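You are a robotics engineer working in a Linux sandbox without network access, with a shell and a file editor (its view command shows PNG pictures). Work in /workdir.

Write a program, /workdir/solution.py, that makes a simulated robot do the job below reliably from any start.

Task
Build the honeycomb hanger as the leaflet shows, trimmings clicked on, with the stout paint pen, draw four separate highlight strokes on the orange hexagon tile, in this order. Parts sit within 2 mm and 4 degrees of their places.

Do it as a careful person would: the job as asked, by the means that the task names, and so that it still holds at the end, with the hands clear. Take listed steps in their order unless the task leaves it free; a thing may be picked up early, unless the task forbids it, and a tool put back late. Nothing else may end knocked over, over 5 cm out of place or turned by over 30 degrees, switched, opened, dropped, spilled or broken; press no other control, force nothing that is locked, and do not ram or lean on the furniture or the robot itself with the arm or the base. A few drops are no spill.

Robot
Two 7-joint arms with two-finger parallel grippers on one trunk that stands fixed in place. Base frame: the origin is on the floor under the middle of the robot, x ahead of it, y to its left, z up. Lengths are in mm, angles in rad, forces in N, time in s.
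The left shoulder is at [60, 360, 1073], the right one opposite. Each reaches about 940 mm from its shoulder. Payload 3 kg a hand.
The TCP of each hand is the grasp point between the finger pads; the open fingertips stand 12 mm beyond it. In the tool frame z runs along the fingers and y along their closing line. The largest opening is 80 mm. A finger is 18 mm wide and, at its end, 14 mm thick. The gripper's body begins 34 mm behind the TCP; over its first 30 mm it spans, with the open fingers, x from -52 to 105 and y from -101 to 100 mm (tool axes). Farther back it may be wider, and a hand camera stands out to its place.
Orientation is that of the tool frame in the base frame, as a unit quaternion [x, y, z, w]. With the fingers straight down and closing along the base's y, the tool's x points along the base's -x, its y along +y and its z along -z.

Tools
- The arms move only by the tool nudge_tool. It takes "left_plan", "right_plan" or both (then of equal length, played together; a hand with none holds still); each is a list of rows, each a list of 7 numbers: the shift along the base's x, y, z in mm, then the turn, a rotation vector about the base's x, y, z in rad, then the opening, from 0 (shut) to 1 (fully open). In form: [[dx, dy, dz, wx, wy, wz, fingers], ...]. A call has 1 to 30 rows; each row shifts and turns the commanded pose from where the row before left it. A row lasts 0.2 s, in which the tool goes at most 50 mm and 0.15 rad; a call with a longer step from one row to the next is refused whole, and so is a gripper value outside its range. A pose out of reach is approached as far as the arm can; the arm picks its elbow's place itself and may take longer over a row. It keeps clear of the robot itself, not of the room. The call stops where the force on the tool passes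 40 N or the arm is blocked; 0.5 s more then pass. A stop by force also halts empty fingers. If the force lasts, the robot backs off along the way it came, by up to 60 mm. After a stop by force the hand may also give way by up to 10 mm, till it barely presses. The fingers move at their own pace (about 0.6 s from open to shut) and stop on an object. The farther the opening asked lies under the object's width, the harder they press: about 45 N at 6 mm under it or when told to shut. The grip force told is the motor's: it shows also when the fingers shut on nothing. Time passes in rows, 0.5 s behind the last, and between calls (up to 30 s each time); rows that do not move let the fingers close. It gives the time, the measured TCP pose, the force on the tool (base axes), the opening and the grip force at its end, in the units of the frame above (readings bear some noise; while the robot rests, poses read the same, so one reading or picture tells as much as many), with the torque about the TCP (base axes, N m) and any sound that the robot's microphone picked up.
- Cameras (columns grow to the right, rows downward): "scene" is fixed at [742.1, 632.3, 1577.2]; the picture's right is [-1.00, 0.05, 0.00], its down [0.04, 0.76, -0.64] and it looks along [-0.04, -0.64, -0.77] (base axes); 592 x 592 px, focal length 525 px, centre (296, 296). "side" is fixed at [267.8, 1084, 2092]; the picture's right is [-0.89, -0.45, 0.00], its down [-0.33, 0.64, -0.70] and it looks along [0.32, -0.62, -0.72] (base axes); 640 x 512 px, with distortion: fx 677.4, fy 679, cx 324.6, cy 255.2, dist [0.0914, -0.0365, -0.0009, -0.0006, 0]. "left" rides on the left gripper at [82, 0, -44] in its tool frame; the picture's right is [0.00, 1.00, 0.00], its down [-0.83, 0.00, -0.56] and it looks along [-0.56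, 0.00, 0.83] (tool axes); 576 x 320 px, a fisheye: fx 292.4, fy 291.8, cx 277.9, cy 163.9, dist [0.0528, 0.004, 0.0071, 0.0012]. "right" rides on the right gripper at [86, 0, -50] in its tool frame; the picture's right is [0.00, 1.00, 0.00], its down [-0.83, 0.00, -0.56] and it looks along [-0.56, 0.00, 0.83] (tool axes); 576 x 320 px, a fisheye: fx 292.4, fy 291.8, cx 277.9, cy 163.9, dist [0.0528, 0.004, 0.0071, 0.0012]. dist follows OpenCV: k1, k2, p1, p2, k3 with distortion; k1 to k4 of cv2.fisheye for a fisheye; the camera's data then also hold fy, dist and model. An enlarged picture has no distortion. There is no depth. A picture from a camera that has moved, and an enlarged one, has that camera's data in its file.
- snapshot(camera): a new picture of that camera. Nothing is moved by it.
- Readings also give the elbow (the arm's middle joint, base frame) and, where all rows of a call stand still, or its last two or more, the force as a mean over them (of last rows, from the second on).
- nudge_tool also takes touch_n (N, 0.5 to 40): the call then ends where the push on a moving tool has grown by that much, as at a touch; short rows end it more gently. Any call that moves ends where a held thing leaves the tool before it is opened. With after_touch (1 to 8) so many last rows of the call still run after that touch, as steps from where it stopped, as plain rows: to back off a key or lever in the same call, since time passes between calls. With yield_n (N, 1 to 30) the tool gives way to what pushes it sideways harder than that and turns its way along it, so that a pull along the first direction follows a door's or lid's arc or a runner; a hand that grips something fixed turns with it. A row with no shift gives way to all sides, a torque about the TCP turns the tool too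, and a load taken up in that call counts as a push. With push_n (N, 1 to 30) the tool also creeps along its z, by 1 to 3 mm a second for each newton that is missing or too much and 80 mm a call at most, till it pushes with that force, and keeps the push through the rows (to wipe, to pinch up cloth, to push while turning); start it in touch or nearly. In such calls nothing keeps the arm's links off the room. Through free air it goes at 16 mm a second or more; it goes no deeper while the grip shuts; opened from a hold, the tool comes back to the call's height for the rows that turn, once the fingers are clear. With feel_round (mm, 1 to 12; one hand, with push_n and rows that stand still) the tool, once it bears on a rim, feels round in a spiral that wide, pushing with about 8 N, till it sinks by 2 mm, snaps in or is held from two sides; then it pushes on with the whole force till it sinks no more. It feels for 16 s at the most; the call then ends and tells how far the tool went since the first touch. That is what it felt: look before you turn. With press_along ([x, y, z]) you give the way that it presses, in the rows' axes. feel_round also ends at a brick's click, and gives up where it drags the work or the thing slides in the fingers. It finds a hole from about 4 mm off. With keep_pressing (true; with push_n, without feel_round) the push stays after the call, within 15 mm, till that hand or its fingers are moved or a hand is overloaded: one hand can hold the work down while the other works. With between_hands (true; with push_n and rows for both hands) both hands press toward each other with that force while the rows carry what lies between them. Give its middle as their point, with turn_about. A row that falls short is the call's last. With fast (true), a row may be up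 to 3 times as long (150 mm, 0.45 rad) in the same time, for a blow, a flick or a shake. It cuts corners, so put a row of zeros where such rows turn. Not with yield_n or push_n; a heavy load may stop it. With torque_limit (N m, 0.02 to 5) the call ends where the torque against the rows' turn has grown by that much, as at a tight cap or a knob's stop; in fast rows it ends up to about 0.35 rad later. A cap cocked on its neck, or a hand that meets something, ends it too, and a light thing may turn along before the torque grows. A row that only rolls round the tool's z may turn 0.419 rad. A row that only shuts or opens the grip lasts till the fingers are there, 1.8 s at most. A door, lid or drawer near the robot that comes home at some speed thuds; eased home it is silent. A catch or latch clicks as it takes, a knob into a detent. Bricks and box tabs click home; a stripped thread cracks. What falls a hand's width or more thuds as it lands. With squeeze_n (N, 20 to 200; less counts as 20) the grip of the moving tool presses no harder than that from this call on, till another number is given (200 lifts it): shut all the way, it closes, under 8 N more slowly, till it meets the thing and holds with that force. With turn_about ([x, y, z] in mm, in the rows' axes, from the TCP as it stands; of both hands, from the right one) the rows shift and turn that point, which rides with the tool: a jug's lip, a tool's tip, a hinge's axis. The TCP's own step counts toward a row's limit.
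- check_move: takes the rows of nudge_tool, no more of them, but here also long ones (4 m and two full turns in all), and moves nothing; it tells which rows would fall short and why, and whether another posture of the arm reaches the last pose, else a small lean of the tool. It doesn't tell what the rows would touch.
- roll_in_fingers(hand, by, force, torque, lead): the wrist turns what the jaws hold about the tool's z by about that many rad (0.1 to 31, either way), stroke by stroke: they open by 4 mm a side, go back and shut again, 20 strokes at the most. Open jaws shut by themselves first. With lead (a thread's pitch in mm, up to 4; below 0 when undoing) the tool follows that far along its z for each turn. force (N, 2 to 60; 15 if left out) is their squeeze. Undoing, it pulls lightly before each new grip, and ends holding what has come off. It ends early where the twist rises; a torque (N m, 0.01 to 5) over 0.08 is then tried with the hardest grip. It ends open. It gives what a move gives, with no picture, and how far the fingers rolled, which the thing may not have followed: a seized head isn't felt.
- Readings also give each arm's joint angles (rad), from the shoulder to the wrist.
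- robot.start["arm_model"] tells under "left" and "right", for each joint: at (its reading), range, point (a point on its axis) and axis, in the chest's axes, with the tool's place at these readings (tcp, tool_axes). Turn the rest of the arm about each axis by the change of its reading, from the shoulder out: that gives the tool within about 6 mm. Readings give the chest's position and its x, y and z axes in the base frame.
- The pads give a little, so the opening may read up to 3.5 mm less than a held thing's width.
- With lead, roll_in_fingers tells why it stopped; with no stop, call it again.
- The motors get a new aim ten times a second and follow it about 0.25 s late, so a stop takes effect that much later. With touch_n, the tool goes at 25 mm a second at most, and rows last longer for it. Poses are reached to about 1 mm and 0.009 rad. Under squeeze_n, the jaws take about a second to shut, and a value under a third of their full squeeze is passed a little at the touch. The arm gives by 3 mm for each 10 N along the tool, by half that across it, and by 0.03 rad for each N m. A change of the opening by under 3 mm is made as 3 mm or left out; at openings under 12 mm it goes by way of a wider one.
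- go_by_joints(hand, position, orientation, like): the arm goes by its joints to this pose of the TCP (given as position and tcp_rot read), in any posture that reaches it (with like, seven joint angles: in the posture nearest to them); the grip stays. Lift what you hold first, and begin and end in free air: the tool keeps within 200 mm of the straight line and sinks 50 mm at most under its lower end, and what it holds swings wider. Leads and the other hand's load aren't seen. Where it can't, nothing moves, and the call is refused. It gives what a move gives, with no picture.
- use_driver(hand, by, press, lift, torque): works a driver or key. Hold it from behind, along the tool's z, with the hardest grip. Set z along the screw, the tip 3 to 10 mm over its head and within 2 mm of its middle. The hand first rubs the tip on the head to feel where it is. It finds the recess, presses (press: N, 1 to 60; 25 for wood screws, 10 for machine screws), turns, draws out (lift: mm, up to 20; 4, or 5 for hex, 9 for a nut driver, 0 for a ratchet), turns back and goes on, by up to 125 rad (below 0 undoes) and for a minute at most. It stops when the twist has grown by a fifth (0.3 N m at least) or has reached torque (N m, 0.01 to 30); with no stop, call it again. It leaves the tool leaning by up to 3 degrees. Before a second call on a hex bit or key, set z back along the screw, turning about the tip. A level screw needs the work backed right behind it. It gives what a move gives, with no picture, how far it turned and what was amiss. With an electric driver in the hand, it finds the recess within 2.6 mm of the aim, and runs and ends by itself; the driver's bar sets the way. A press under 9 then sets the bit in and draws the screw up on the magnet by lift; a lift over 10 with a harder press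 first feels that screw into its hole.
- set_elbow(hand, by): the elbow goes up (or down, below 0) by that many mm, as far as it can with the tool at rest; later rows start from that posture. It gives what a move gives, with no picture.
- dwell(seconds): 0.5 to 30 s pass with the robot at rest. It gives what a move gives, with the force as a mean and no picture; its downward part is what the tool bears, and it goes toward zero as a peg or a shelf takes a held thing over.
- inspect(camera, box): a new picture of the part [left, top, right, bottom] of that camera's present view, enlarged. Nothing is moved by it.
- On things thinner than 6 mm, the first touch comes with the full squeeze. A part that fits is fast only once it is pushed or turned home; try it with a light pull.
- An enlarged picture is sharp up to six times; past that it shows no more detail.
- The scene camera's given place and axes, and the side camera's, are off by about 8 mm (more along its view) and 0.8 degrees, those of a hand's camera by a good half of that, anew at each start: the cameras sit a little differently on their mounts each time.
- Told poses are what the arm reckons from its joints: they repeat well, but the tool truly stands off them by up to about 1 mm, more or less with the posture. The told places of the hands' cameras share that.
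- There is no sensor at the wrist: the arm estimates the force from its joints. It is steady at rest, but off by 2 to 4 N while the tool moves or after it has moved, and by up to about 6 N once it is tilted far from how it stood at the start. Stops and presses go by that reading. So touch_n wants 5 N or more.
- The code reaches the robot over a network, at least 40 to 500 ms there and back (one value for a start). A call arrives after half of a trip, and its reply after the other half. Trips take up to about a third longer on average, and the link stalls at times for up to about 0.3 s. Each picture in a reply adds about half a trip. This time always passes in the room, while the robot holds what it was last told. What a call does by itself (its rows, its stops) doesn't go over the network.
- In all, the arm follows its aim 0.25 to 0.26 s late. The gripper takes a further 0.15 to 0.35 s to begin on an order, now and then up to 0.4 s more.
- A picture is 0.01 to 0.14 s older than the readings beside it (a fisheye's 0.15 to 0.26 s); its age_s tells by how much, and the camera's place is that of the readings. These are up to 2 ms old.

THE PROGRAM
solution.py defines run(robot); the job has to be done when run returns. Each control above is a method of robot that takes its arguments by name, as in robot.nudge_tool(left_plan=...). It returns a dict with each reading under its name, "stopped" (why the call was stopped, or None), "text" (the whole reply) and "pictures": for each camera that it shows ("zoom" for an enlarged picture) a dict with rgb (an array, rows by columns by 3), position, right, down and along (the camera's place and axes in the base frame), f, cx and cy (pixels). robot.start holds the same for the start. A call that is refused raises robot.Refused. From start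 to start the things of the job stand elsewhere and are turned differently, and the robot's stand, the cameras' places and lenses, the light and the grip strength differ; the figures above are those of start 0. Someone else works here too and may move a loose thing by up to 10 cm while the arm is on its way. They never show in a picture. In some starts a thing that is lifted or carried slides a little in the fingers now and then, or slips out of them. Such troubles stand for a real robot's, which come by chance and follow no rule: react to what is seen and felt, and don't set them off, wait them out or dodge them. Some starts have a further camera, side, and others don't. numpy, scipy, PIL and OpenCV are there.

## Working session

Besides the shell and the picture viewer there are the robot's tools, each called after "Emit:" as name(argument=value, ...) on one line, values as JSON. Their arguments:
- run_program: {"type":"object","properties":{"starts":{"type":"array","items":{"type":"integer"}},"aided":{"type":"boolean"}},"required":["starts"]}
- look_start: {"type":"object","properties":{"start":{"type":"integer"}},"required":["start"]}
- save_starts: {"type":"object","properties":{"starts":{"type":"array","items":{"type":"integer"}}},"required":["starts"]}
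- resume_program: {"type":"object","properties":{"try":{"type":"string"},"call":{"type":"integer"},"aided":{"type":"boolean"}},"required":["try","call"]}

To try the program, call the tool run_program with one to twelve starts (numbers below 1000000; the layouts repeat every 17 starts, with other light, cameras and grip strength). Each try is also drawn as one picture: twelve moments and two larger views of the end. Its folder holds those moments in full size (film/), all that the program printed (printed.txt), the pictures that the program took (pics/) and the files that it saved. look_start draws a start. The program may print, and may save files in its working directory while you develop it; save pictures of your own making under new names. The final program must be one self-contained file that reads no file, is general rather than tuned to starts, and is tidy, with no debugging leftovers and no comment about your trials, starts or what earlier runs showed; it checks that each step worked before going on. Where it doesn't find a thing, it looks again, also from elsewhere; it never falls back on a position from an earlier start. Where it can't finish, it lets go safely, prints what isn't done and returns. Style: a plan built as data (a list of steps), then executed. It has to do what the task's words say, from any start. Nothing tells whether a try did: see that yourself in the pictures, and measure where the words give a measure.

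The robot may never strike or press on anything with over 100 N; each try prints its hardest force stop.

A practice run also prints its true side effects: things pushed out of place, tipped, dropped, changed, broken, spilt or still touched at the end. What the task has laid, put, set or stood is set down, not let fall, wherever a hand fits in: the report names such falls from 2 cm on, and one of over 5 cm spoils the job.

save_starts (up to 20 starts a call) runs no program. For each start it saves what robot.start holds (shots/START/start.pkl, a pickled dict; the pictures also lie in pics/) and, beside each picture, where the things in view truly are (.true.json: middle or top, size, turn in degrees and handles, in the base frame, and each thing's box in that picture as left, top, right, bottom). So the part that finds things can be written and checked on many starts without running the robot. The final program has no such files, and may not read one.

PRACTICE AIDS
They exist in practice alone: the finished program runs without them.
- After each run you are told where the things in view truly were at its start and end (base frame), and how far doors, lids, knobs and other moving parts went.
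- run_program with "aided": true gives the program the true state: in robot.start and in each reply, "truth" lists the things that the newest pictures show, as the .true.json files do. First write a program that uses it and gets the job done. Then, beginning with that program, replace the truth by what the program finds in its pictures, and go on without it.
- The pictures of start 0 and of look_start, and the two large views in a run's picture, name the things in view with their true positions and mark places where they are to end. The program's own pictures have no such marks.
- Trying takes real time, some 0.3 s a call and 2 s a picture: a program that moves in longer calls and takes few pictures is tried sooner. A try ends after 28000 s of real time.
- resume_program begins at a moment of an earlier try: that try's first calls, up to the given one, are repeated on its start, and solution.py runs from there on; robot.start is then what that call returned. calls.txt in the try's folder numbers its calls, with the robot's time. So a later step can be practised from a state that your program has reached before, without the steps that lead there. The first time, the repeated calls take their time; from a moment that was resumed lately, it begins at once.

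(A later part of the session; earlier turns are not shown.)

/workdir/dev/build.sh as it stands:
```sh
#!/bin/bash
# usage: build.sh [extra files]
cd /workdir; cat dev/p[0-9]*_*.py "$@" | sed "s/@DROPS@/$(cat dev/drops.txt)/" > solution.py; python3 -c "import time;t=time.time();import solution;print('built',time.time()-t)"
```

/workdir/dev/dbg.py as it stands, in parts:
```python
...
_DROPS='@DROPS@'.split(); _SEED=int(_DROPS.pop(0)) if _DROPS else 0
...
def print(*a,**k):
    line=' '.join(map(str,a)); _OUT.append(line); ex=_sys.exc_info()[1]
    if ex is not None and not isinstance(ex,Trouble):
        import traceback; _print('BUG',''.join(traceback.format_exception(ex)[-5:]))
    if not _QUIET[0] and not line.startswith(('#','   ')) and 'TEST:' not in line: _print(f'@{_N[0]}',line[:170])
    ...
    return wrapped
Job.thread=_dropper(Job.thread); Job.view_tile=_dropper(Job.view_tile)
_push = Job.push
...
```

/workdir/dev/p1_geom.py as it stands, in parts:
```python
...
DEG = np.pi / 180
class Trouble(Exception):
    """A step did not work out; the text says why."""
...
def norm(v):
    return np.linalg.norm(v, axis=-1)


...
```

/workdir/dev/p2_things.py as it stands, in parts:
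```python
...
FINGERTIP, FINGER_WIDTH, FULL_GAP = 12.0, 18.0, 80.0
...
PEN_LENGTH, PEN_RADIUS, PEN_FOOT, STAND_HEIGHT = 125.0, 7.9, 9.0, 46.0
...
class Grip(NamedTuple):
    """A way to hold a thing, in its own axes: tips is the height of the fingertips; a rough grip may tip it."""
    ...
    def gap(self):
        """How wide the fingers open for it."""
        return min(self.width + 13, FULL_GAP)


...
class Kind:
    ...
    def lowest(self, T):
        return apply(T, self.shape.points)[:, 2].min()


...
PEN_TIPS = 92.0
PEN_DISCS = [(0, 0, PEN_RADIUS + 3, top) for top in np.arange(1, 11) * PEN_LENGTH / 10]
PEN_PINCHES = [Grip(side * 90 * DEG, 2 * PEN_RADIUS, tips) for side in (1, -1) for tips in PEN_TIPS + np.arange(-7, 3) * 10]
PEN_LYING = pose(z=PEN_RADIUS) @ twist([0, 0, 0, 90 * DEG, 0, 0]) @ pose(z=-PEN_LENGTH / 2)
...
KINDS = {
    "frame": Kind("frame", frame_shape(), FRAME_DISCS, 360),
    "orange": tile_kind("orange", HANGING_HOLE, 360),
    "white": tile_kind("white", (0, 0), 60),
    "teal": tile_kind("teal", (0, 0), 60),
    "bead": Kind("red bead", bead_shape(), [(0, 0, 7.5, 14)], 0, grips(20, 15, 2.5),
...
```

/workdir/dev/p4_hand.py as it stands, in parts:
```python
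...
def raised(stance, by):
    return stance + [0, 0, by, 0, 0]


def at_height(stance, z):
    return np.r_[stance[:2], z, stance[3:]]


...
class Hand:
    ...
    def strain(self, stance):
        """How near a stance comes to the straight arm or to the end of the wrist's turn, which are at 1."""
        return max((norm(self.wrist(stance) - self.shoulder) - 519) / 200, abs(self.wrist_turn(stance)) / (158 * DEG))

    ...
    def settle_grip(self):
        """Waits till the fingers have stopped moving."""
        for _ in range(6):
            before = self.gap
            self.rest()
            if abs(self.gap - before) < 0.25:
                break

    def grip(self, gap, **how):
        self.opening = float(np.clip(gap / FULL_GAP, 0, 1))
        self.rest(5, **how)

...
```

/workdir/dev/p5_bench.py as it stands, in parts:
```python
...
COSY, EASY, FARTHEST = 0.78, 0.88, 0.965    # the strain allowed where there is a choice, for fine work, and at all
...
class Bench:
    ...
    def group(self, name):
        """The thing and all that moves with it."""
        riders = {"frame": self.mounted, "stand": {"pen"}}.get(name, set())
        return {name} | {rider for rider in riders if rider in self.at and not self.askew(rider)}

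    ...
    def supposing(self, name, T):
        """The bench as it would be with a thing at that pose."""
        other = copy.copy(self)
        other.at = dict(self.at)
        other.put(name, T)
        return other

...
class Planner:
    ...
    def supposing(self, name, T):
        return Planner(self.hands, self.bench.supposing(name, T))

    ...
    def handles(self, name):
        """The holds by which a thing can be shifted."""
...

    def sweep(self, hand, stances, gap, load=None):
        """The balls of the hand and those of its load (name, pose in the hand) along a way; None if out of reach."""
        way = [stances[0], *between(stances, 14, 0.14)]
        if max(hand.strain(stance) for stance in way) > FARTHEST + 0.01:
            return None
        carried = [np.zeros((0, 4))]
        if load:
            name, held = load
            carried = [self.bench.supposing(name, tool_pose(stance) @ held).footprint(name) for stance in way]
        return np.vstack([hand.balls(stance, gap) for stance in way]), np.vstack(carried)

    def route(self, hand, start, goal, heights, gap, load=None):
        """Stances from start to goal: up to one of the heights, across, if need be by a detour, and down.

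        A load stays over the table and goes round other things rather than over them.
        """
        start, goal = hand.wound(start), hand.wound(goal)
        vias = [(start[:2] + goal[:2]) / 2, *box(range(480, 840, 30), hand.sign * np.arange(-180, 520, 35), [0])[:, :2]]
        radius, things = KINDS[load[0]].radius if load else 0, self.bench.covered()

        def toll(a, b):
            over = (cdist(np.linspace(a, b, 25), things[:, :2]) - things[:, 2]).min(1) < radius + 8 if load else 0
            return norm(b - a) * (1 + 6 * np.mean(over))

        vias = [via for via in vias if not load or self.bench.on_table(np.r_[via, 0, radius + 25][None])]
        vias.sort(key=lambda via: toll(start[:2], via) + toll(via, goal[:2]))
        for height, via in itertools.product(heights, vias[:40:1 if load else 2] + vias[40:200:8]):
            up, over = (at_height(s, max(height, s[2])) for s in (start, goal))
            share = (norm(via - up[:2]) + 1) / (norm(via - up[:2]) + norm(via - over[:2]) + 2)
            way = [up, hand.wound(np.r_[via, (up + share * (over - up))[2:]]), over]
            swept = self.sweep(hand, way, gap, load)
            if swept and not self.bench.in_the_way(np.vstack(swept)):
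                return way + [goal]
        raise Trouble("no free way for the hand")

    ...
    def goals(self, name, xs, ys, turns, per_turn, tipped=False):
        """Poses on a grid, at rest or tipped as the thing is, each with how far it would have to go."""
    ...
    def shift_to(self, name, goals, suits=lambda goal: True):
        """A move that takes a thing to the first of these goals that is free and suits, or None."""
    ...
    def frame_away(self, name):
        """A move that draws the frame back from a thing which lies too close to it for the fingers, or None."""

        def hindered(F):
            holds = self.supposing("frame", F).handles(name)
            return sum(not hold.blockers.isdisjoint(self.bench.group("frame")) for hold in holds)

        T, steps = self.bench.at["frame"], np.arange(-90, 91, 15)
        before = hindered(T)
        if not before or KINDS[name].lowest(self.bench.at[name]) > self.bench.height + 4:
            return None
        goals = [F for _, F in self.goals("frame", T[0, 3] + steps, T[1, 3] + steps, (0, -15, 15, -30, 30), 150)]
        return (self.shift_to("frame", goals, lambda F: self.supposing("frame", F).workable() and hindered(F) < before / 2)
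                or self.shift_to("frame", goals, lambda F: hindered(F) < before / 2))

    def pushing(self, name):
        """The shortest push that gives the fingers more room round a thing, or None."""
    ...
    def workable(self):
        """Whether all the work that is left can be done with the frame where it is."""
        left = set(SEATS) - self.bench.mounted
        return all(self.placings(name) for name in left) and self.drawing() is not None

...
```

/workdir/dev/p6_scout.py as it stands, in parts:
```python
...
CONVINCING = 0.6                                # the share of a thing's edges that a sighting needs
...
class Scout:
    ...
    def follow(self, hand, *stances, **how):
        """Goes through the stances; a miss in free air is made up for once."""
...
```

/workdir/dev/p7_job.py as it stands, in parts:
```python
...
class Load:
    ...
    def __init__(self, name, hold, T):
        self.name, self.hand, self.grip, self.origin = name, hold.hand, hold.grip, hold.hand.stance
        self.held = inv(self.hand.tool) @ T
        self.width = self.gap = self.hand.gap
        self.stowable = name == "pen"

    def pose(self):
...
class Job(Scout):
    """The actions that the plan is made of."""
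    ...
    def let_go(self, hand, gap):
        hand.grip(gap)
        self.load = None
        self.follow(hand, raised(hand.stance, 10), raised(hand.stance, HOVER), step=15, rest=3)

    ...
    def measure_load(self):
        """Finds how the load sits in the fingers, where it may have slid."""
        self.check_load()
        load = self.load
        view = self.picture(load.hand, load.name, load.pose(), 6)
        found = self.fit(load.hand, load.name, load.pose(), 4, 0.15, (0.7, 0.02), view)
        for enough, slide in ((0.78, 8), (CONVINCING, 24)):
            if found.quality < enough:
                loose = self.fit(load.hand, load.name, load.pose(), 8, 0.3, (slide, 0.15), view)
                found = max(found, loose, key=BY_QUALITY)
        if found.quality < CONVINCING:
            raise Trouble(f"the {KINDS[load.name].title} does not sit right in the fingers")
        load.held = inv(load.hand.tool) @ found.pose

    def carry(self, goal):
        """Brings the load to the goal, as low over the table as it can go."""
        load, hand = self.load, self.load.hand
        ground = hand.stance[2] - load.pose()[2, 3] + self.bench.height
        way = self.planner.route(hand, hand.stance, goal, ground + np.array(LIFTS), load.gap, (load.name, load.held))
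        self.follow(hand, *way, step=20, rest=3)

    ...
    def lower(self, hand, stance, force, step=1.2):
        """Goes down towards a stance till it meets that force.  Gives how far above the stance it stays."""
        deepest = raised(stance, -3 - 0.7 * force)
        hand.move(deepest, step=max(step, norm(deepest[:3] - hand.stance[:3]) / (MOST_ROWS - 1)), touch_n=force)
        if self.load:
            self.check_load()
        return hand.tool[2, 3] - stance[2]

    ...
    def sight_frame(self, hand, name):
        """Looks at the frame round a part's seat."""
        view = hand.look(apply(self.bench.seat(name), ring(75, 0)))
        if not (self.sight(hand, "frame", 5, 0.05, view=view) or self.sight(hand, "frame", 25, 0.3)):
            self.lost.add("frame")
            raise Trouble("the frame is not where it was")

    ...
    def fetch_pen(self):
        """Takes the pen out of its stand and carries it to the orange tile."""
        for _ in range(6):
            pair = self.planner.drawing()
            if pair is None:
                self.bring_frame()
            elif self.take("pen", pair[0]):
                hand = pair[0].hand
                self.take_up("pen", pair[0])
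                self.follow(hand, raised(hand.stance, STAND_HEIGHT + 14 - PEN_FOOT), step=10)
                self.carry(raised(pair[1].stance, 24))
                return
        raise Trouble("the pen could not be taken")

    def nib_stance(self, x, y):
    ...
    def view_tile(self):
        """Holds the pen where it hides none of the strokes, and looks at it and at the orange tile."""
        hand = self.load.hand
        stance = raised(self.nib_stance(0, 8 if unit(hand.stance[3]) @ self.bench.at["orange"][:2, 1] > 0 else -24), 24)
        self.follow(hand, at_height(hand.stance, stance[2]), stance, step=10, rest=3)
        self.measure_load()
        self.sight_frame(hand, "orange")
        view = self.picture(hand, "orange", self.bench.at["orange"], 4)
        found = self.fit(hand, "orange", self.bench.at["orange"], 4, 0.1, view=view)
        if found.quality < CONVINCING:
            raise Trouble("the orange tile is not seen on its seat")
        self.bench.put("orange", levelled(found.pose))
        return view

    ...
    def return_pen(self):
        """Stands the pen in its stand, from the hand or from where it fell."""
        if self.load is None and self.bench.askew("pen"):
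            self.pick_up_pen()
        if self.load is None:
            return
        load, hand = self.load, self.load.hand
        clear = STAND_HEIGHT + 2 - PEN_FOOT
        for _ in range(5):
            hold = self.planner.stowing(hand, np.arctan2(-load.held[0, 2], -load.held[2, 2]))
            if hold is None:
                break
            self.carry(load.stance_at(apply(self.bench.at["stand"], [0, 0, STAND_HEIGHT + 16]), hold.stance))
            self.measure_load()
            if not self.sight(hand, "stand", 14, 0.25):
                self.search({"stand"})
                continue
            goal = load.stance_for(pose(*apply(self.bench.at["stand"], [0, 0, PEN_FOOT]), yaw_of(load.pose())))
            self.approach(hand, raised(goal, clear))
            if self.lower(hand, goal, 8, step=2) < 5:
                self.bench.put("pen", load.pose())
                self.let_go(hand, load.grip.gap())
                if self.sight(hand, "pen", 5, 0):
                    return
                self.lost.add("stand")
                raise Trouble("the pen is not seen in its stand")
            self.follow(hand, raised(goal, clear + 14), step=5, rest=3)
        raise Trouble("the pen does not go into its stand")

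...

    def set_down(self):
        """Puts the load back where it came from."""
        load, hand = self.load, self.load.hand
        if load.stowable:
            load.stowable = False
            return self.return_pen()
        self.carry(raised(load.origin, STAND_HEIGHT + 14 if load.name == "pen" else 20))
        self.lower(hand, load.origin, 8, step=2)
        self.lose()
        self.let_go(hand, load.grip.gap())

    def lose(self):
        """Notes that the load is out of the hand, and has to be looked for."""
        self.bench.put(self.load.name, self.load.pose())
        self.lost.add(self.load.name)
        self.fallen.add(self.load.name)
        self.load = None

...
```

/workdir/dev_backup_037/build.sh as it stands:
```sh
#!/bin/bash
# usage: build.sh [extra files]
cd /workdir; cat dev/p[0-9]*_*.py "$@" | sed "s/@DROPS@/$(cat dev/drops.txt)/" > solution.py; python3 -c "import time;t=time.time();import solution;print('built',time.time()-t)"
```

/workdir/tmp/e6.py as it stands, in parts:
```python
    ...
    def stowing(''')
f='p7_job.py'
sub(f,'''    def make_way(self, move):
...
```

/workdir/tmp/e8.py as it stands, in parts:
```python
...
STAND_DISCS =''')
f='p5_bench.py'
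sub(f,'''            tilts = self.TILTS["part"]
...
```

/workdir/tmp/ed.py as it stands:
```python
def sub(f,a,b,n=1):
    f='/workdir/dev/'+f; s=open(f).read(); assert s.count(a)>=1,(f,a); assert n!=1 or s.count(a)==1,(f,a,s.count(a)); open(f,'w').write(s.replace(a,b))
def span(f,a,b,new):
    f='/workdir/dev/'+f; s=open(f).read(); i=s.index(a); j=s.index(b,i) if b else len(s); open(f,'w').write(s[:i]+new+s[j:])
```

```bash
cd /workdir && cat dev/p1_geom.py dev/p3_vision.py; sed -n 30,165p dev/p2_things.py
```

```text
"""Builds the honeycomb hanger and draws four highlight strokes on its orange tile.

Lengths are in mm, angles in rad.  A pose is a 4 x 4 matrix in the base frame.
"""
import copy
import functools
import itertools
import operator
from typing import Callable, NamedTuple

import cv2
import numpy as np
from scipy import ndimage
from scipy.spatial import ConvexHull
from scipy.spatial.distance import cdist
from scipy.spatial.transform import Rotation

DEG = np.pi / 180


class Trouble(Exception):
    """A step did not work out; the text says why."""


# --------------------------------------------------------------------------- poses

def pose(x=0.0, y=0.0, z=0.0, yaw=0.0):
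    c, s = np.cos(yaw), np.sin(yaw)
    return np.array([[c, -s, 0, x], [s, c, 0, y], [0, 0, 1, z], [0, 0, 0, 1.0]])


def twist(six):
    """The pose with this shift and rotation vector."""
    T = np.eye(4)
    T[:3, :3] = cv2.Rodrigues(np.asarray(six[3:6], float))[0]
    T[:3, 3] = six[:3]
    return T


def inv(T):
    out = np.eye(4)
    out[:3, :3] = T[:3, :3].T
    out[:3, 3] = -T[:3, :3].T @ T[:3, 3]
    return out


def apply(T, points):
    return np.asarray(points, float) @ T[:3, :3].T + T[:3, 3]


def yaw_of(T):
    return np.arctan2(T[1, 0] - T[0, 1], T[0, 0] + T[1, 1])


def levelled(T):
    return pose(*T[:3, 3], yaw_of(T))


def lean_of(T):
    return np.arccos(np.clip(T[2, 2], -1, 1))


def wrap(angle, period=2 * np.pi):
    return (angle + period / 2) % period - period / 2


def unit(angle):
    return np.array([np.cos(angle), np.sin(angle)])


def norm(v):
    return np.linalg.norm(v, axis=-1)


# --------------------------------------------------------------------------- shapes

def ring(radius, z, centre=(0, 0), corners=32, narrow=1.0):
    """A closed polygon at height z with a corner on the x axis."""
    a = np.linspace(0, 2 * np.pi, corners + 1)
    return np.c_[centre[0] + radius * np.cos(a), centre[1] + narrow * radius * np.sin(a), np.full(len(a), z)]


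def lathe(profile, **how):
    return np.vstack([ring(radius, z, **how) for radius, z in profile])


def box(xs, ys, zs):
    return np.array(list(itertools.product(xs, ys, zs)), float)


class Solid:
    """A convex body."""

    def __init__(self, points):
        self.hull = ConvexHull(points)
        self.points = np.asarray(points, float)
        self.planes = np.unique(self.hull.equations.round(5), axis=0)

    def outline(self, eye):
        """The edges that bound it as seen from the eye, as pairs of points."""
        front = self.hull.equations @ np.r_[eye, 1] > 0
        facet, k = np.nonzero(front[:, None] & ~front[self.hull.neighbors])
        corners = self.hull.simplices
        return self.points[np.c_[corners[facet, (k + 1) % 3], corners[facet, (k + 2) % 3]]]

    def hides(self, eye, points, grow=-0.2):
        start = self.planes @ np.r_[eye, 1] - grow
        slope = (points - eye) @ self.planes[:, :3].T
        at = -start / np.where(abs(slope) < 1e-9, 1e-9, slope)
        enter = np.where(slope < 0, at, 0).max(1)
        leave = np.where(slope >= 0, at, 1).min(1)
        return enter < leave


class Shape:
    """What a thing looks like: bodies with an outline, lines on it, and bodies that only hide."""

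    def __init__(self, bodies=(), lines=(), hiders=(), step=1.0):
        self.bodies = [Solid(b) for b in bodies]
        self.solids = self.bodies + [Solid(b) for b in hiders]
        self.lines = [np.stack([line[:-1], line[1:]], 1) for line in map(np.asarray, lines)]
        self.points = np.vstack([solid.points for solid in self.solids] + [line[:, 0] for line in self.lines])
        self.step = step

    def hides(self, eye, points, grow=-0.2):
        return np.any([solid.hides(eye, points, grow) for solid in self.solids], axis=0)

    def edges(self, eye, sparse=1.0):
        """Points on the edges that the eye sees, and the edges' directions there."""
        pieces = np.concatenate(self.lines + [body.outline(eye) for body in self.bodies])
        span = pieces[:, 1] - pieces[:, 0]
        length = norm(span)
        end = np.cumsum(length)
        at = np.arange(self.step / 2, end[-1], self.step * sparse)
        k = np.searchsorted(end, at)
        along = span[k] / length[k, None]
        points = pieces[k, 1] - along * (end[k] - at)[:, None]
        seen = ~self.hides(eye, points)
        return points[seen], along[seen]


# --------------------------------------------------------------------------- seeing

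class View:
    """An enlarged picture of a hand's camera, with the true place of that camera."""

    def __init__(self, picture, tool, camera, hiders=()):
        self.rgb = picture["rgb"]
        self.f, self.centre = picture["f"], np.array([picture["cx"], picture["cy"]]) - 0.5
        self.size = np.array(self.rgb.shape[1::-1])
        self.tool, self.camera = tool, camera
        self.hiders = list(hiders)
        self.tone = cv2.GaussianBlur(np.log(self.rgb.astype(np.float32) + 30), (0, 0), 0.9)

    def pixels(self, points):
        q = apply(inv(self.camera), points)
        return self.centre + self.f * q[..., :2] / np.maximum(q[..., 2:], 1)

    def on_plane(self, pixels, z):
        """The points at that height which the pixels show."""
        rays = np.append((pixels - self.centre) / self.f, np.ones_like(pixels[..., :1]), -1) @ self.camera[:3, :3].T
        return self.camera[:3, 3] + rays * (z - self.camera[2, 3]) / rays[..., 2:]

    def sample(self, image, pixels):
        flat = pixels.astype(np.float32).reshape(len(pixels), -1, 2)
        values = cv2.remap(image, flat, None, cv2.INTER_LINEAR, borderMode=cv2.BORDER_REPLICATE)
        return values.reshape(pixels.shape[:-1] + image.shape[2:])

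    def shows(self, points, others=()):
        """Which points lie in the picture, hidden neither by the fingers nor by the other things."""
        at = self.pixels(points)
        seen = np.all((at > 4) & (at < self.size - 5), axis=-1)
        for shape, T in self.hiders + list(others):
            back = inv(T)
            seen &= ~shape.hides(apply(back, self.camera[:3, 3]), apply(back, points), grow=0.3)
        return seen

    def edges(self, shape, T, others=(), sparse=1.0):
        """Per visible edge point: its pixel, the normal there, how a twist of T moves it, and mm per pixel."""
        C = inv(self.camera) @ T
        points, along = shape.edges(inv(C)[:3, 3], sparse)
        seen = self.shows(apply(T, points), others) if len(points) else np.zeros(0, bool)
        points, along = points[seen], along[seen]
        q = apply(C, points)
        slope = np.zeros((len(q), 2, 3))
        slope[:, 0, 0] = slope[:, 1, 1] = 1
        slope[:, :, 2] = -q[:, :2] / q[:, 2:]
        slope = slope @ C[:3, :3] * (self.f / q[:, 2])[:, None, None]
        tangent = np.einsum("nij,nj->ni", slope, along)
        normal = tangent[:, ::-1] * [1, -1] / np.maximum(norm(tangent), 1e-9)[:, None]
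        motion = np.concatenate([slope, np.cross(points[:, None], slope)], axis=2)
        return self.centre + self.f * q[:, :2] / q[:, 2:], normal, motion, q[:, 2] / self.f

    def nearest_edges(self, pixels, normal, reach):
        """How far along each normal the picture's edge lies (pixels), and whether there is one."""
        steps = np.arange(-reach - 2, reach + 3)
        tangent = normal[:, ::-1] * [1, -1]
        strip = self.sample(self.tone, pixels[:, None, None] + steps[:, None, None] * normal[:, None, None]
                            + np.arange(-2, 3)[:, None] * tangent[:, None, None])
        across = norm((strip[:, 2:] - strip[:, :-2]).mean(2)) / 2
        lengthwise = norm(strip[:, 1:-1, -1] - strip[:, 1:-1, 0]) / 4
        before, here, after = across[:, :-2], across[:, 1:-1], across[:, 2:]
        peak = (here >= before) & (here > after) & (here > 0.014) & (here > 1.5 * lengthwise[:, 1:-1])
        best = np.argmax(peak * np.sqrt(here) * np.exp(-0.8 * (steps[2:-2] / reach) ** 2), axis=1)
        k = np.arange(len(best)), best
        fraction = 0.5 * (before[k] - after[k]) / np.minimum(before[k] - 2 * here[k] + after[k], -1e-9)
        return steps[2:-2][best] + np.clip(fraction, -1, 1), peak[k]

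    def directions(self, blur):
        """The direction of the picture's edges as cosine and sine of twice their normal's angle."""
        gx, gy = (cv2.Sobel(self.tone, cv2.CV_32F, *order, scale=1 / 8) for order in ((1, 0), (0, 1)))
        xx, yy, xy = (gx * gx).sum(2), (gy * gy).sum(2), (gx * gy).sum(2)
        return cv2.GaussianBlur(np.dstack([xx - yy, 2 * xy]) / (xx + yy + 0.035 ** 2)[..., None], (0, 0), blur)


class Sighting(NamedTuple):
    """A fitted pose, and the share of the edges in view that agree with it."""

    pose: np.ndarray
    quality: float = 0.0


BY_QUALITY = operator.attrgetter("quality")


def refine(view, shape, T, expected, doubt, others=(), reaches=(2.5, 1.5, 1.0, 0.6, 0.4)):
    """Pulls a shape onto the picture's edges; doubt tells how far it may stand from the expected pose."""
    for reach in reaches:
        pixels, normal, motion, scale = view.edges(shape, T, others)
        if len(pixels) < 15:
            return Sighting(T)
        offset, found = view.nearest_edges(pixels, normal, max(2, int(reach / scale.mean())))
        offset, slope = offset * scale, np.einsum("ni,nij->nj", normal, motion) * scale[:, None]
        away = inv(expected) @ T
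        away = np.r_[away[:3, 3], Rotation.from_matrix(away[:3, :3]).as_rotvec()]
        stiff, step = 1 / np.square(doubt), np.zeros(6)
        for _ in range(6):
            loose = max(0.3 * reach, 0.5 * scale.mean())
            weight = found / (1 + ((offset - slope @ step) / loose) ** 2) * min(1, 60 / len(pixels)) / loose ** 2
            step = np.linalg.solve(slope.T @ (slope * weight[:, None]) + np.diag(stiff),
                                   slope.T @ (weight * offset) - stiff * away)
        T = T @ twist(step)
    agree = found & (abs(offset - slope @ step) < np.maximum(0.35, 1.1 * scale))
    return Sighting(T, agree.mean())


def locate(view, shape, guesses, doubt, shift=(3, 3, 0), turn=0.0, others=(), tries=3):
    """The best fit of a shape within that shift, and that turn about its own z, of one of the guesses."""
    pixels, _, _, scale = view.edges(shape, guesses[0], others)
    if len(pixels) < 15:
        return Sighting(guesses[0])
    size = norm(pixels - pixels.mean(0)).mean() * scale.mean()
    grain = max(1.0, 2 * scale.mean(), max(shift) / 12)
    field = view.directions(0.5 * grain / scale.mean())
    shifts = box(*(np.linspace(-s, s, 2 * round(s / g) + 1) for s, g in zip(shift, (grain, grain, 2 * grain))))

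    def best_shift(T):
        at, normal, motion, _ = view.edges(shape, T, others, sparse=max(1, len(pixels) / 130))
        if len(at) < 8:
            return -1, T
        wanted = np.c_[normal[:, 0] ** 2 - normal[:, 1] ** 2, 2 * normal[:, 0] * normal[:, 1]]
        moved = at[:, None] + (shifts @ T[:3, :3]) @ motion[:, :, :3].transpose(0, 2, 1)
        score = np.einsum("nsk,nk->s", view.sample(field, moved), wanted) / len(at)
        return score.max(), pose(*shifts[score.argmax()]) @ T

    peaks, yaws = [], np.linspace(-turn, turn, 2 * round(turn * size / grain) + 1)
    for guess in guesses:
        starts = [best_shift(guess @ pose(yaw=yaw)) for yaw in yaws]
        peaks += [s for k, s in enumerate(starts) if s[0] >= max(n[0] for n in starts[max(0, k - 2):k + 3])]
    peaks.sort(key=lambda peak: -peak[0])
    reaches = grain * np.array([1.5, 1.2, 0.8, 0.6, 0.4])
    return max((refine(view, shape, T, T, doubt, others, reaches) for _, T in peaks[:tries]), key=BY_QUALITY)
@functools.lru_cache
def frame_shape(mounted=frozenset()):
    """The frame with these parts on it."""
    lines, hiders = [ring(9, DECK + 0.35, PEGS["bow"])], []
    bodies = [lathe([(1.95, RIM), (1.95, PEG_TOP - 2.2), (1.2, PEG_TOP - 1)], centre=peg, corners=16)
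              for name, peg in PEGS.items() if name not in mounted]
    bodies.append(lathe([(9, RIM), (9, DECK + 0.35)], centre=PEGS["bow"]))
    for name, centre in CELLS.items():
        hiders.append(lathe([(LOBE_RADIUS, 0.5), (LOBE_RADIUS, RIM)], centre=centre, corners=6))
        for z in (0.5, RIM):
            corners = hexagon(LOBE_RADIUS, z, centre)
            for side in np.stack([corners[:-1], corners[1:]], 1):
                if np.sum(norm(np.array(list(CELLS.values())) - side.mean(0)[:2]) < LOBE_RADIUS) == 1:
                    lines.append(side * 0.88 + side[::-1] * 0.12)
        if name in mounted:
            bodies.append(lathe([(TILE_RADIUS, RIM + 0.3), (TILE_RADIUS, DECK)], centre=centre, corners=6))
        elif name in POCKETS:
            lines.append(hexagon(POCKET_RADIUS, RIM, centre))
    return Shape(bodies, lines, hiders, step=2.0)


def tile_shape(hole):
    body = lathe([(TILE_RADIUS, 1.0), (TILE_RADIUS, TILE_HEIGHT)], corners=6)
    return Shape([body], [hexagon(TILE_RADIUS, TILE_HEIGHT)] + 3 * [ring(2.55, TILE_HEIGHT, hole)], step=1.3)


def bead_shape():
    lines = [ring(7.5, 10), ring(4, 14), ring(BORE, 0)]
    return Shape([lathe([(6, 0), (7.5, 2), (7.5, 10), (4, 14)])], lines, step=0.5)


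def sunflower_shape():
    radius = np.tile([14.2, 15.7, 16.9, 18, 18.9, 18, 16.9, 15.7], 11)[:81]
    angle = (np.arange(81) / 8 - 0.5) * np.pi / 5
    petals = np.c_[radius * np.cos(angle), radius * np.sin(angle), np.full(81, 3.3)]
    underside = [petals * [1, 1, 0], ring(7.45, 0), ring(BORE, 0)]
    return Shape([lathe([(7.45, 3.3), (7.45, 12.6), (5.4, 15)])], [petals] + underside,
                 [lathe([(19.6, 0), (19.6, 3.1)], corners=16)], step=0.8)


def bee_shape():
    length, width, waist, dome = 15.9, 8.35, 9.1, 4.8
    back = [(length * np.cos(a), waist + dome * np.sin(a)) for a in np.linspace(0, 1.45, 6)]
    arc = np.linspace(0, np.pi, 13)
    lines = 2 * [ring(BORE, 0)]
    for x in (-11.5, -7.4, -3.85, 3.85, 7.15, 10.5):
        size = np.sqrt(1 - (x / length) ** 2)
        lines.append(np.c_[np.full(15, x), np.r_[1, np.cos(arc), -1] * width * size,
                           np.r_[0.5, waist + dome * size * np.sin(arc), 0.5]])
        lines.append(box([x], [-0.9 * width * size, 0.9 * width * size], [0]))
    wing = apply(pose(-1, 4.8, 0, -0.49), lathe([(7.5, 13.3), (7.5, 14.6)], narrow=0.48, corners=24))
    return Shape([lathe([(length, 0)] + back, narrow=width / length), wing, wing * [1, -1, 1]], lines, step=0.8)


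@functools.lru_cache
def bow_shape(narrow=1.0):
    """The bow is soft: a grip across its knot narrows it."""
    x = np.array([9, 13.7, 17.6, 20.9, 25.5, 27.8, 29, 28.2, 25.9])
    z = np.array([10.3, 12.85, 14.5, 14.6, 13.9, 12, 8.5, 5, 2.4])
    half = np.array([7.6, 9.1, 9.95, 10.55, 11.35, 11.8, 12, 11.8, 11.5])
    hems = [np.c_[x, y, z] for y in (half, -half)]
    stripes = [np.c_[x, y + 0 * x, z][4 * (abs(y) > 9):] for y in (-10, -5, 0, 5, 10)]
    checks = [box([x], ys, [z]) for x, z in ((17.6, 14.5), (25.96, 13.5), (28.85, 7.85))
              for ys in ((-9.5, -5.3), (0.3, 4.7))]
    tail = np.c_[[3.5, 16.15, 18.9, 26.75, 15.9], [-10, -35, -27.1, -27.5, -14], np.full(5, 3.8)]
    loop = np.vstack(hems + [box([6], [-3, 3], [7, 9]), box([20], [-10, 10], [1.2])])
    both = [np.array([side, narrow, 1]) for side in (1, -1)]
    lines = [line * side for line in hems + stripes + checks + [tail] for side in both]
    knot = lathe([(8.05, 2), (8.05, 12.4), (5.1, 16.6)], narrow=narrow)
    return Shape([knot], lines + [ring(5.1, 16.6, narrow=narrow)], [loop * side for side in both], step=0.9)


def pen_shape():
    nib = lathe([(0.5, 0), (1, 0.6), (1, 4.5)], corners=12)
    holder = lathe([(1.5, 4.4), (4.7, 14.3), (4.7, 22.5)])
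    neck = lathe([(6.5, 22), (PEN_RADIUS, 23.4), (PEN_RADIUS, 49.2)])
    label = lathe([(7.5, 49), (7.5, 112.2)])
    cap = lathe([(PEN_RADIUS, 112), (PEN_RADIUS, PEN_LENGTH - 1), (7, PEN_LENGTH)])
    rims = [ring(7.7, 49.2), ring(PEN_RADIUS, 112), ring(7, PEN_LENGTH)]
    return Shape([nib, holder, neck, label, cap], rims, step=1.2)


def stand_shape():
    corner = [(24 + 6 * np.cos(a), 24 + 6 * np.sin(a), 0) for a in np.linspace(0, np.pi / 2, 5)]
    rim = np.vstack([apply(pose(yaw=k * np.pi / 2), corner) for k in range(4)] + [corner[:1]])
    top = rim + [0, 0, STAND_HEIGHT]
    return Shape([np.vstack([rim, top])], [top, ring(8.9, STAND_HEIGHT)], step=2.0)


class Grip(NamedTuple):
    """A way to hold a thing, in its own axes: tips is the height of the fingertips; a rough grip may tip it."""

    heading: float
    width: float
    tips: float
    x: float = 0.0
    y: float = 0.0
    tilt: float = 0.0
    rough: bool = False

    def across(self, T):
        """The line along which the fingers close on the thing at this pose."""
        return T[:3, :2] @ unit(self.heading + 90 * DEG)

    def stance(self, T):
        """The hand's stance for this grip on the thing at this pose."""
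        x, y, _ = self.across(T)
        above = FINGERTIP * np.cos(self.tilt) + FINGER_WIDTH / 2 * abs(np.sin(self.tilt)) - BITE
        return np.r_[apply(T, [self.x, self.y, self.tips + BITE]) + [0, 0, above], np.arctan2(-x, y), self.tilt]

    def pitch(self, T):
        """The tilt at which the fingers would point along the thing's own axis."""
        return np.arctan2(-T[:2, 2] @ unit(self.stance(T)[3]), T[2, 2])

    def landing(self, T, goal):
        """The stance that brings the thing from its pose to the goal, as far as the hand can tilt over the table."""
        tilt = self.tilt + wrap(self.pitch(goal) - self.pitch(T))
        tilt = np.clip(tilt, min(TILT_RANGE[0], self.tilt), max(TILT_RANGE[1], self.tilt))
        return self._replace(tilt=tilt).stance(goal)

    def rights(self, T, goal):
        """Whether that landing leaves the thing nearly in the goal's attitude, or tips it as far as a hand can."""
        tipped = self.landing(T, goal)[4] - self.tilt
        return abs(wrap(self.pitch(goal) - self.pitch(T) - tipped)) < 28 * DEG or abs(tipped) > 60 * DEG

    def gap(self):
        """How wide the fingers open for it."""
        return min(self.width + 13, FULL_GAP)


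def grips(step, width, tips, **more):
    """The same grip from all sides, in steps of that many degrees."""
    return [Grip(heading * DEG, width, tips, **more) for heading in range(0, 360, step)]


def attitudes(leans, step):
```

```bash
cd /workdir && cp -r dev dev_backup_041 && python3 - <<'E'
import sys; sys.path.insert(0,'tmp')
from ed import *
sub('p7_job.py','''        for enough, slide in ((0.78, 8), (CONVINCING, 24)):
            if found.quality < enough:
''','''        for slide in (8, 30) if load.name == "pen" else (8,):
            if found.quality < 0.78:
''')
sub('p7_job.py','''                self.follow(hand, raised(hand.stance, STAND_HEIGHT + 14 - PEN_FOOT), step=10)
                self.carry(raised(pair[1].stance, 24))
                return
        raise Trouble("the pen could not be taken")
''','''                self.follow(hand, raised(hand.stance, STAND_HEIGHT + 14 - PEN_FOOT), step=10, rest=3)
                self.check_pen()
                self.carry(raised(pair[1].stance, 36))
                return self.check_pen()
        raise Trouble("the pen could not be taken")

    def check_pen(self):
        """Finds how the pen sits in the fingers.  It can slide far, and has to be taken anew then."""
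        self.measure_load()
        if norm(self.load.held[:3, 3]) > PEN_TIPS + FINGERTIP + 9:
            raise Trouble("the pen has slid in the fingers")
''')
sub('p7_job.py','''stance, step=10, rest=3)
        self.measure_load()
        self.sight_frame(hand, "orange")''','''stance, step=10, rest=3)
        self.check_pen()
        self.sight_frame(hand, "orange")''')
sub('p7_job.py','[0, 0, STAND_HEIGHT + 16]','[0, 0, STAND_HEIGHT + 26]')
sub('p7_job.py','''        self.stowable = name == "pen"
''','''        self.tries = 0          # how often the hand has tried to get rid of it
''')
span('p7_job.py','    def set_down(self):','    def lose(self):','''    def set_down(self):
        """Puts the load back where it came from; if that keeps failing, on what is below it."""
        load, hand = self.load, self.load.hand
        load.tries += 1
        if load.name == "pen" and load.tries == 1:
            return self.return_pen()
        if load.tries < 4:
            self.carry(raised(load.origin, STAND_HEIGHT + 14 if load.name == "pen" else 20))
        self.lower(hand, at_height(hand.stance, load.origin[2]), 8, step=2)
        self.lose()
        self.let_go(hand, load.grip.gap())

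''')
sub('p5_bench.py','''    def sweep(self, hand, stances, gap, load=None):''','''    def sweep(self, hand, stances, gap, load=None, strain=FARTHEST):''')
sub('p5_bench.py','''for stance in way) > FARTHEST + 0.01:''','''for stance in way) > strain + 0.01:''')
sub('p5_bench.py','''            swept = self.sweep(hand, way, gap, load)
''','''            swept = self.sweep(hand, way, gap, load, max(FARTHEST, hand.strain(start), hand.strain(goal)))
''')
sub('p5_bench.py','''        return (self.shift_to("frame", goals, lambda F: self.supposing("frame", F).workable() and hindered(F) < before / 2)
                or self.shift_to("frame", goals, lambda F: hindered(F) < before / 2))''','''        goals = [F for F in goals[:1] + goals[1:]]
        XXX''')
E
sed -n '/def frame_away/,/def pushing/p' dev/p5_bench.py; cat tmp/mc1.py | head -60
```

```text
    def frame_away(self, name):
        """A move that draws the frame back from a thing which lies too close to it for the fingers, or None."""

        def hindered(F):
            holds = self.supposing("frame", F).handles(name)
            return sum(not hold.blockers.isdisjoint(self.bench.group("frame")) for hold in holds)

        T, steps = self.bench.at["frame"], np.arange(-90, 91, 15)
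        before = hindered(T)
        if not before or KINDS[name].lowest(self.bench.at[name]) > self.bench.height + 4:
            return None
        goals = [F for _, F in self.goals("frame", T[0, 3] + steps, T[1, 3] + steps, (0, -15, 15, -30, 30), 150)]
        goals = [F for F in goals[:1] + goals[1:]]
        XXX

    def pushing(self, name):
from mc import *
H=hands()
names=[a for a in sys.argv[1:] if not a.isdigit()] or list(CL)
for seed in map(int,filter(str.isdigit,sys.argv[1:])):
    s,name,b,rng=case(seed,H,names); print('==',seed,name,{k:tuple(T[:2,3].round().astype(int).tolist()) for k,T in b.at.items() if k not in b.mounted}, 'fyaw %d'%(yaw_of(b.at['frame'])/DEG)); log=[]
    try: r=rescue(b,H,name,rng,log.append)
    except Trouble as e: r=str(e)
    print('\n'.join(log[:10])); print(r)
    if r=='stuck':
        P=Planner(H,b); print(' handles',collections.Counter(tuple(sorted(h.blockers)) for h in P.handles(name)).most_common(5)); print(' frame handles',collections.Counter(tuple(sorted(h.blockers)) for h in P.handles('frame')).most_common(5))
```

```bash
cd /workdir && python3 - <<'E'
import sys; sys.path.insert(0,'tmp')
from ed import *
span('p5_bench.py','    def frame_away(self, name):','    def pushing(self, name):','''    def frame_away(self, name):
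        """A move that draws the frame back from a thing which lies too close to it for the fingers, or None."""

        def hindered(F):
            holds = self.supposing("frame", F).handles(name)
            return sum(not hold.blockers.isdisjoint(self.bench.group("frame")) for hold in holds)

        def frees(F):
            return hindered(F) < before / 2

        T, steps = self.bench.at["frame"], np.arange(-90, 91, 15)
        before = hindered(T)
        if not before or KINDS[name].lowest(self.bench.at[name]) > self.bench.height + 4:
            return None
        goals = [F for _, F in self.goals("frame", T[0, 3] + steps, T[1, 3] + steps, (0, -15, 15, -30, 30), 150)]
        return (self.shift_to("frame", goals, lambda F: self.supposing("frame", F).workable() and frees(F))
                or self.shift_to("frame", goals, frees))

''')
sub('p2_things.py','''PEN_PINCHES = [Grip(side * 90 * DEG, 2 * PEN_RADIUS, tips) for side in (1, -1) for tips in PEN_TIPS + np.arange(-7, 3) * 10]''',
'''PEN_PINCHES = [Grip(side * 90 * DEG, 2 * PEN_RADIUS, PEN_TIPS + 10 * k) for side in (1, -1) for k in range(-7, 3)]''')
sub('dbg.py','''Job.thread=_dropper''','''_take_up=Job.take_up
def _slide_up(self,name,hold):
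    _take_up(self,name,hold); hit=[d for d in _DROPS if d.startswith(name+'~')]
    if hit and not _QUIET[0]:
        _DROPS.remove(hit[0]); h=hold.hand; h.grip(30); self.follow(h,raised(h.stance,float(hit[0].split('~')[1])),step=8,rest=3); h.grip(0); h.settle_grip()
        h.stance_true=h.stance; print('TEST: slid'); T=raised(h.stance,0)
Job.take_up=_slide_up
Job.thread=_dropper''')
E
awk 'length>120{print FILENAME": "FNR}' dev/p*.py
```

```text
(no output)
```

```bash
cd /workdir && python3 - <<'E'
import sys; sys.path.insert(0,'tmp')
from ed import *
sub('dbg.py','''        h.stance_true=h.stance; print('TEST: slid'); T=raised(h.stance,0)
''','''        print('TEST: slid'); by=float(hit[0].split('~')[1])
        def once(hand,st,**k):
            del self.follow; self.follow(hand,raised(st,-by),**k)
        self.follow=once
''')
E
echo "1 bead@-5,4,27 pen~22 pen~13 pen@30,-75,45" > dev/drops.txt; dev/build.sh dev/dbg.py; python3 tmp/plan1.py 2>&1 | tail -20
```

```text
built 0.8057973384857178
    1.1s
13 near 547 sides [-633.  546.] leaflet [938. 165.] -7 205
    frame[l h-36 t0 lift0] (734,116)->(650,20) turn 0
    teal[r h-160 t-29 lift0] (884,-133)->(760,125) turn 0
    3.3s
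14 near 549 sides [-692.  487.] leaflet [979. -54.] 1 189
    bead[r h77 t0 lift0] (646,60)->(610,50) turn 0
    frame[l h-43 t20 lift0] (876,131)->(695,100) turn 0
    3.2s
15 near 549 sides [-648.  532.] leaflet [1012.  -18.] 1 225
    white[l h-54 t0 lift0] (671,-6)->(685,150) turn 0
    frame[l h-45 t20 lift0] (840,41)->(665,0) turn 0
    bee[l h-33 t20 lift0] (853,314)->(810,325) turn 0
    5.1s
16 near 547 sides [-643.  539.] leaflet [980.  -9.] 6 223
    frame[l h-58 t0 lift0] (771,48)->(665,20) turn 0
      carry teal high 92
    stand[r h57 t0 lift0] (707,-206)->(785,-296) turn 0
    bow[r h144 t-29 ROUGH lift0] (886,-181)->(785,-175) turn 0
    3.9s
```

Emit:
run_program(starts=[3,6], aided=true)

```text
start 3: the program ran to its end; ended at 916 s after 545 calls; force stops 0; side effects: none; picture: runs/042_start3/film.png
truly, at the start (base frame, mm): honeycomb frame middle [822.0, -57.0, 753.0], turned -84.0 degrees; teal hexagon tile middle [762.0, -262.0, 747.0], turned 76.0 degrees; orange hexagon tile middle [682.0, 139.0, 747.0], turned -151.0 degrees; white hexagon tile middle [892.0, 159.0, 747.0], turned 109.0 degrees; red bead middle [630.0, -45.0, 747.0], turned 42.0 degrees; small sunflower middle [658.0, -259.0, 747.0], turned 66.0 degrees; gingham bow middle [849.0, -271.0, 748.0], turned 86.0 degrees; resin bee middle [644.0, -138.0, 747.0], turned 62.0 degrees; stout paint pen middle [822.0, -380.0, 811.0], turned -103.0 degrees; pen stand middle [821.0, -380.0, 763.0], turned -103.0 degrees
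truly, at the end (base frame, mm): honeycomb frame middle [718.0, -3.0, 753.0], turned -96.0 degrees; teal hexagon tile middle [705.0, 58.0, 753.0], turned 83.0 degrees; orange hexagon tile middle [665.0, 2.0, 753.0], turned -96.0 degrees; white hexagon tile middle [693.0, -60.0, 753.0], turned 84.0 degrees; red bead middle [687.0, 0.0, 767.0], turned 48.0 degrees; small sunflower middle [693.0, -60.0, 768.0], turned 84.0 degrees; gingham bow middle [731.0, -4.0, 768.0], turned -96.0 degrees; resin bee middle [705.0, 58.0, 768.0], turned -96.0 degrees; stout paint pen middle [812.0, -386.0, 812.0], turned 123.0 degrees
@149 the red bead fell
@154 PUSH bead left [686.98  27.26 774.7 ] h30 t0 by [ 11.   -19.05]
@302 draw stroke 1: the pen does not sit right in the fingers
@325 draw stroke 1: the pen has slid in the fingers
@353 the pen fell
@409 draw stroke 1: the right hand did not get there (stopped in row 17 (right hand): the held thing left the tool; the commanded pose is now the measured one)
@410 the pen fell
@435 draw stroke 1: the right hand did not get there (stopped in row 6 (right hand): the held thing left the tool; the commanded pose is now the measured one)
@436 the pen fell
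@545 done

start 6: the program ran to its end; ended at 710 s after 436 calls; force stops 0; side effects: none; picture: runs/042_start6/film.png
truly, at the start (base frame, mm): honeycomb frame middle [828.0, 84.0, 753.0], turned -83.0 degrees; teal hexagon tile middle [674.0, 3.0, 747.0], turned -180.0 degrees; orange hexagon tile middle [852.0, 272.0, 747.0], turned -73.0 degrees; white hexagon tile middle [635.0, 110.0, 747.0], turned -138.0 degrees; red bead middle [762.0, 275.0, 747.0], turned 2.0 degrees; small sunflower middle [757.0, -235.0, 747.0], turned 142.0 degrees; gingham bow middle [687.0, -96.0, 748.0], turned 62.0 degrees; resin bee middle [924.0, 377.0, 747.0], turned -63.0 degrees; stout paint pen middle [787.0, -325.0, 811.0], turned -127.0 degrees; pen stand middle [786.0, -325.0, 763.0], turned -127.0 degrees
truly, at the end (base frame, mm): honeycomb frame middle [746.0, 60.0, 753.0], turned -83.0 degrees; teal hexagon tile middle [720.0, 116.0, 753.0], turned 157.0 degrees; orange hexagon tile middle [694.0, 53.0, 753.0], turned -83.0 degrees; white hexagon tile middle [735.0, 0.0, 753.0], turned -143.0 degrees; red bead middle [716.0, 56.0, 767.0], turned -5.0 degrees; small sunflower middle [735.0, -1.0, 768.0], turned 170.0 degrees; gingham bow middle [760.0, 62.0, 768.0], turned -82.0 degrees; resin bee middle [720.0, 116.0, 768.0], turned -83.0 degrees; stout paint pen middle [788.0, -325.0, 812.0], turned 48.0 degrees; pen stand middle [786.0, -325.0, 763.0], turned -127.0 degrees
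truly, parts that move: top drawer tower drawer slides from 0 (shut) to 304 (open) mm: 0 at the start, 0 to 0 on the way, 0 at the end
@144 the red bead fell
@296 draw stroke 1: the pen does not sit right in the fingers
@298 draw stroke 1: the pen does not sit right in the fingers
@318 draw stroke 1: the pen has slid in the fingers
@346 the pen fell
@436 done
```

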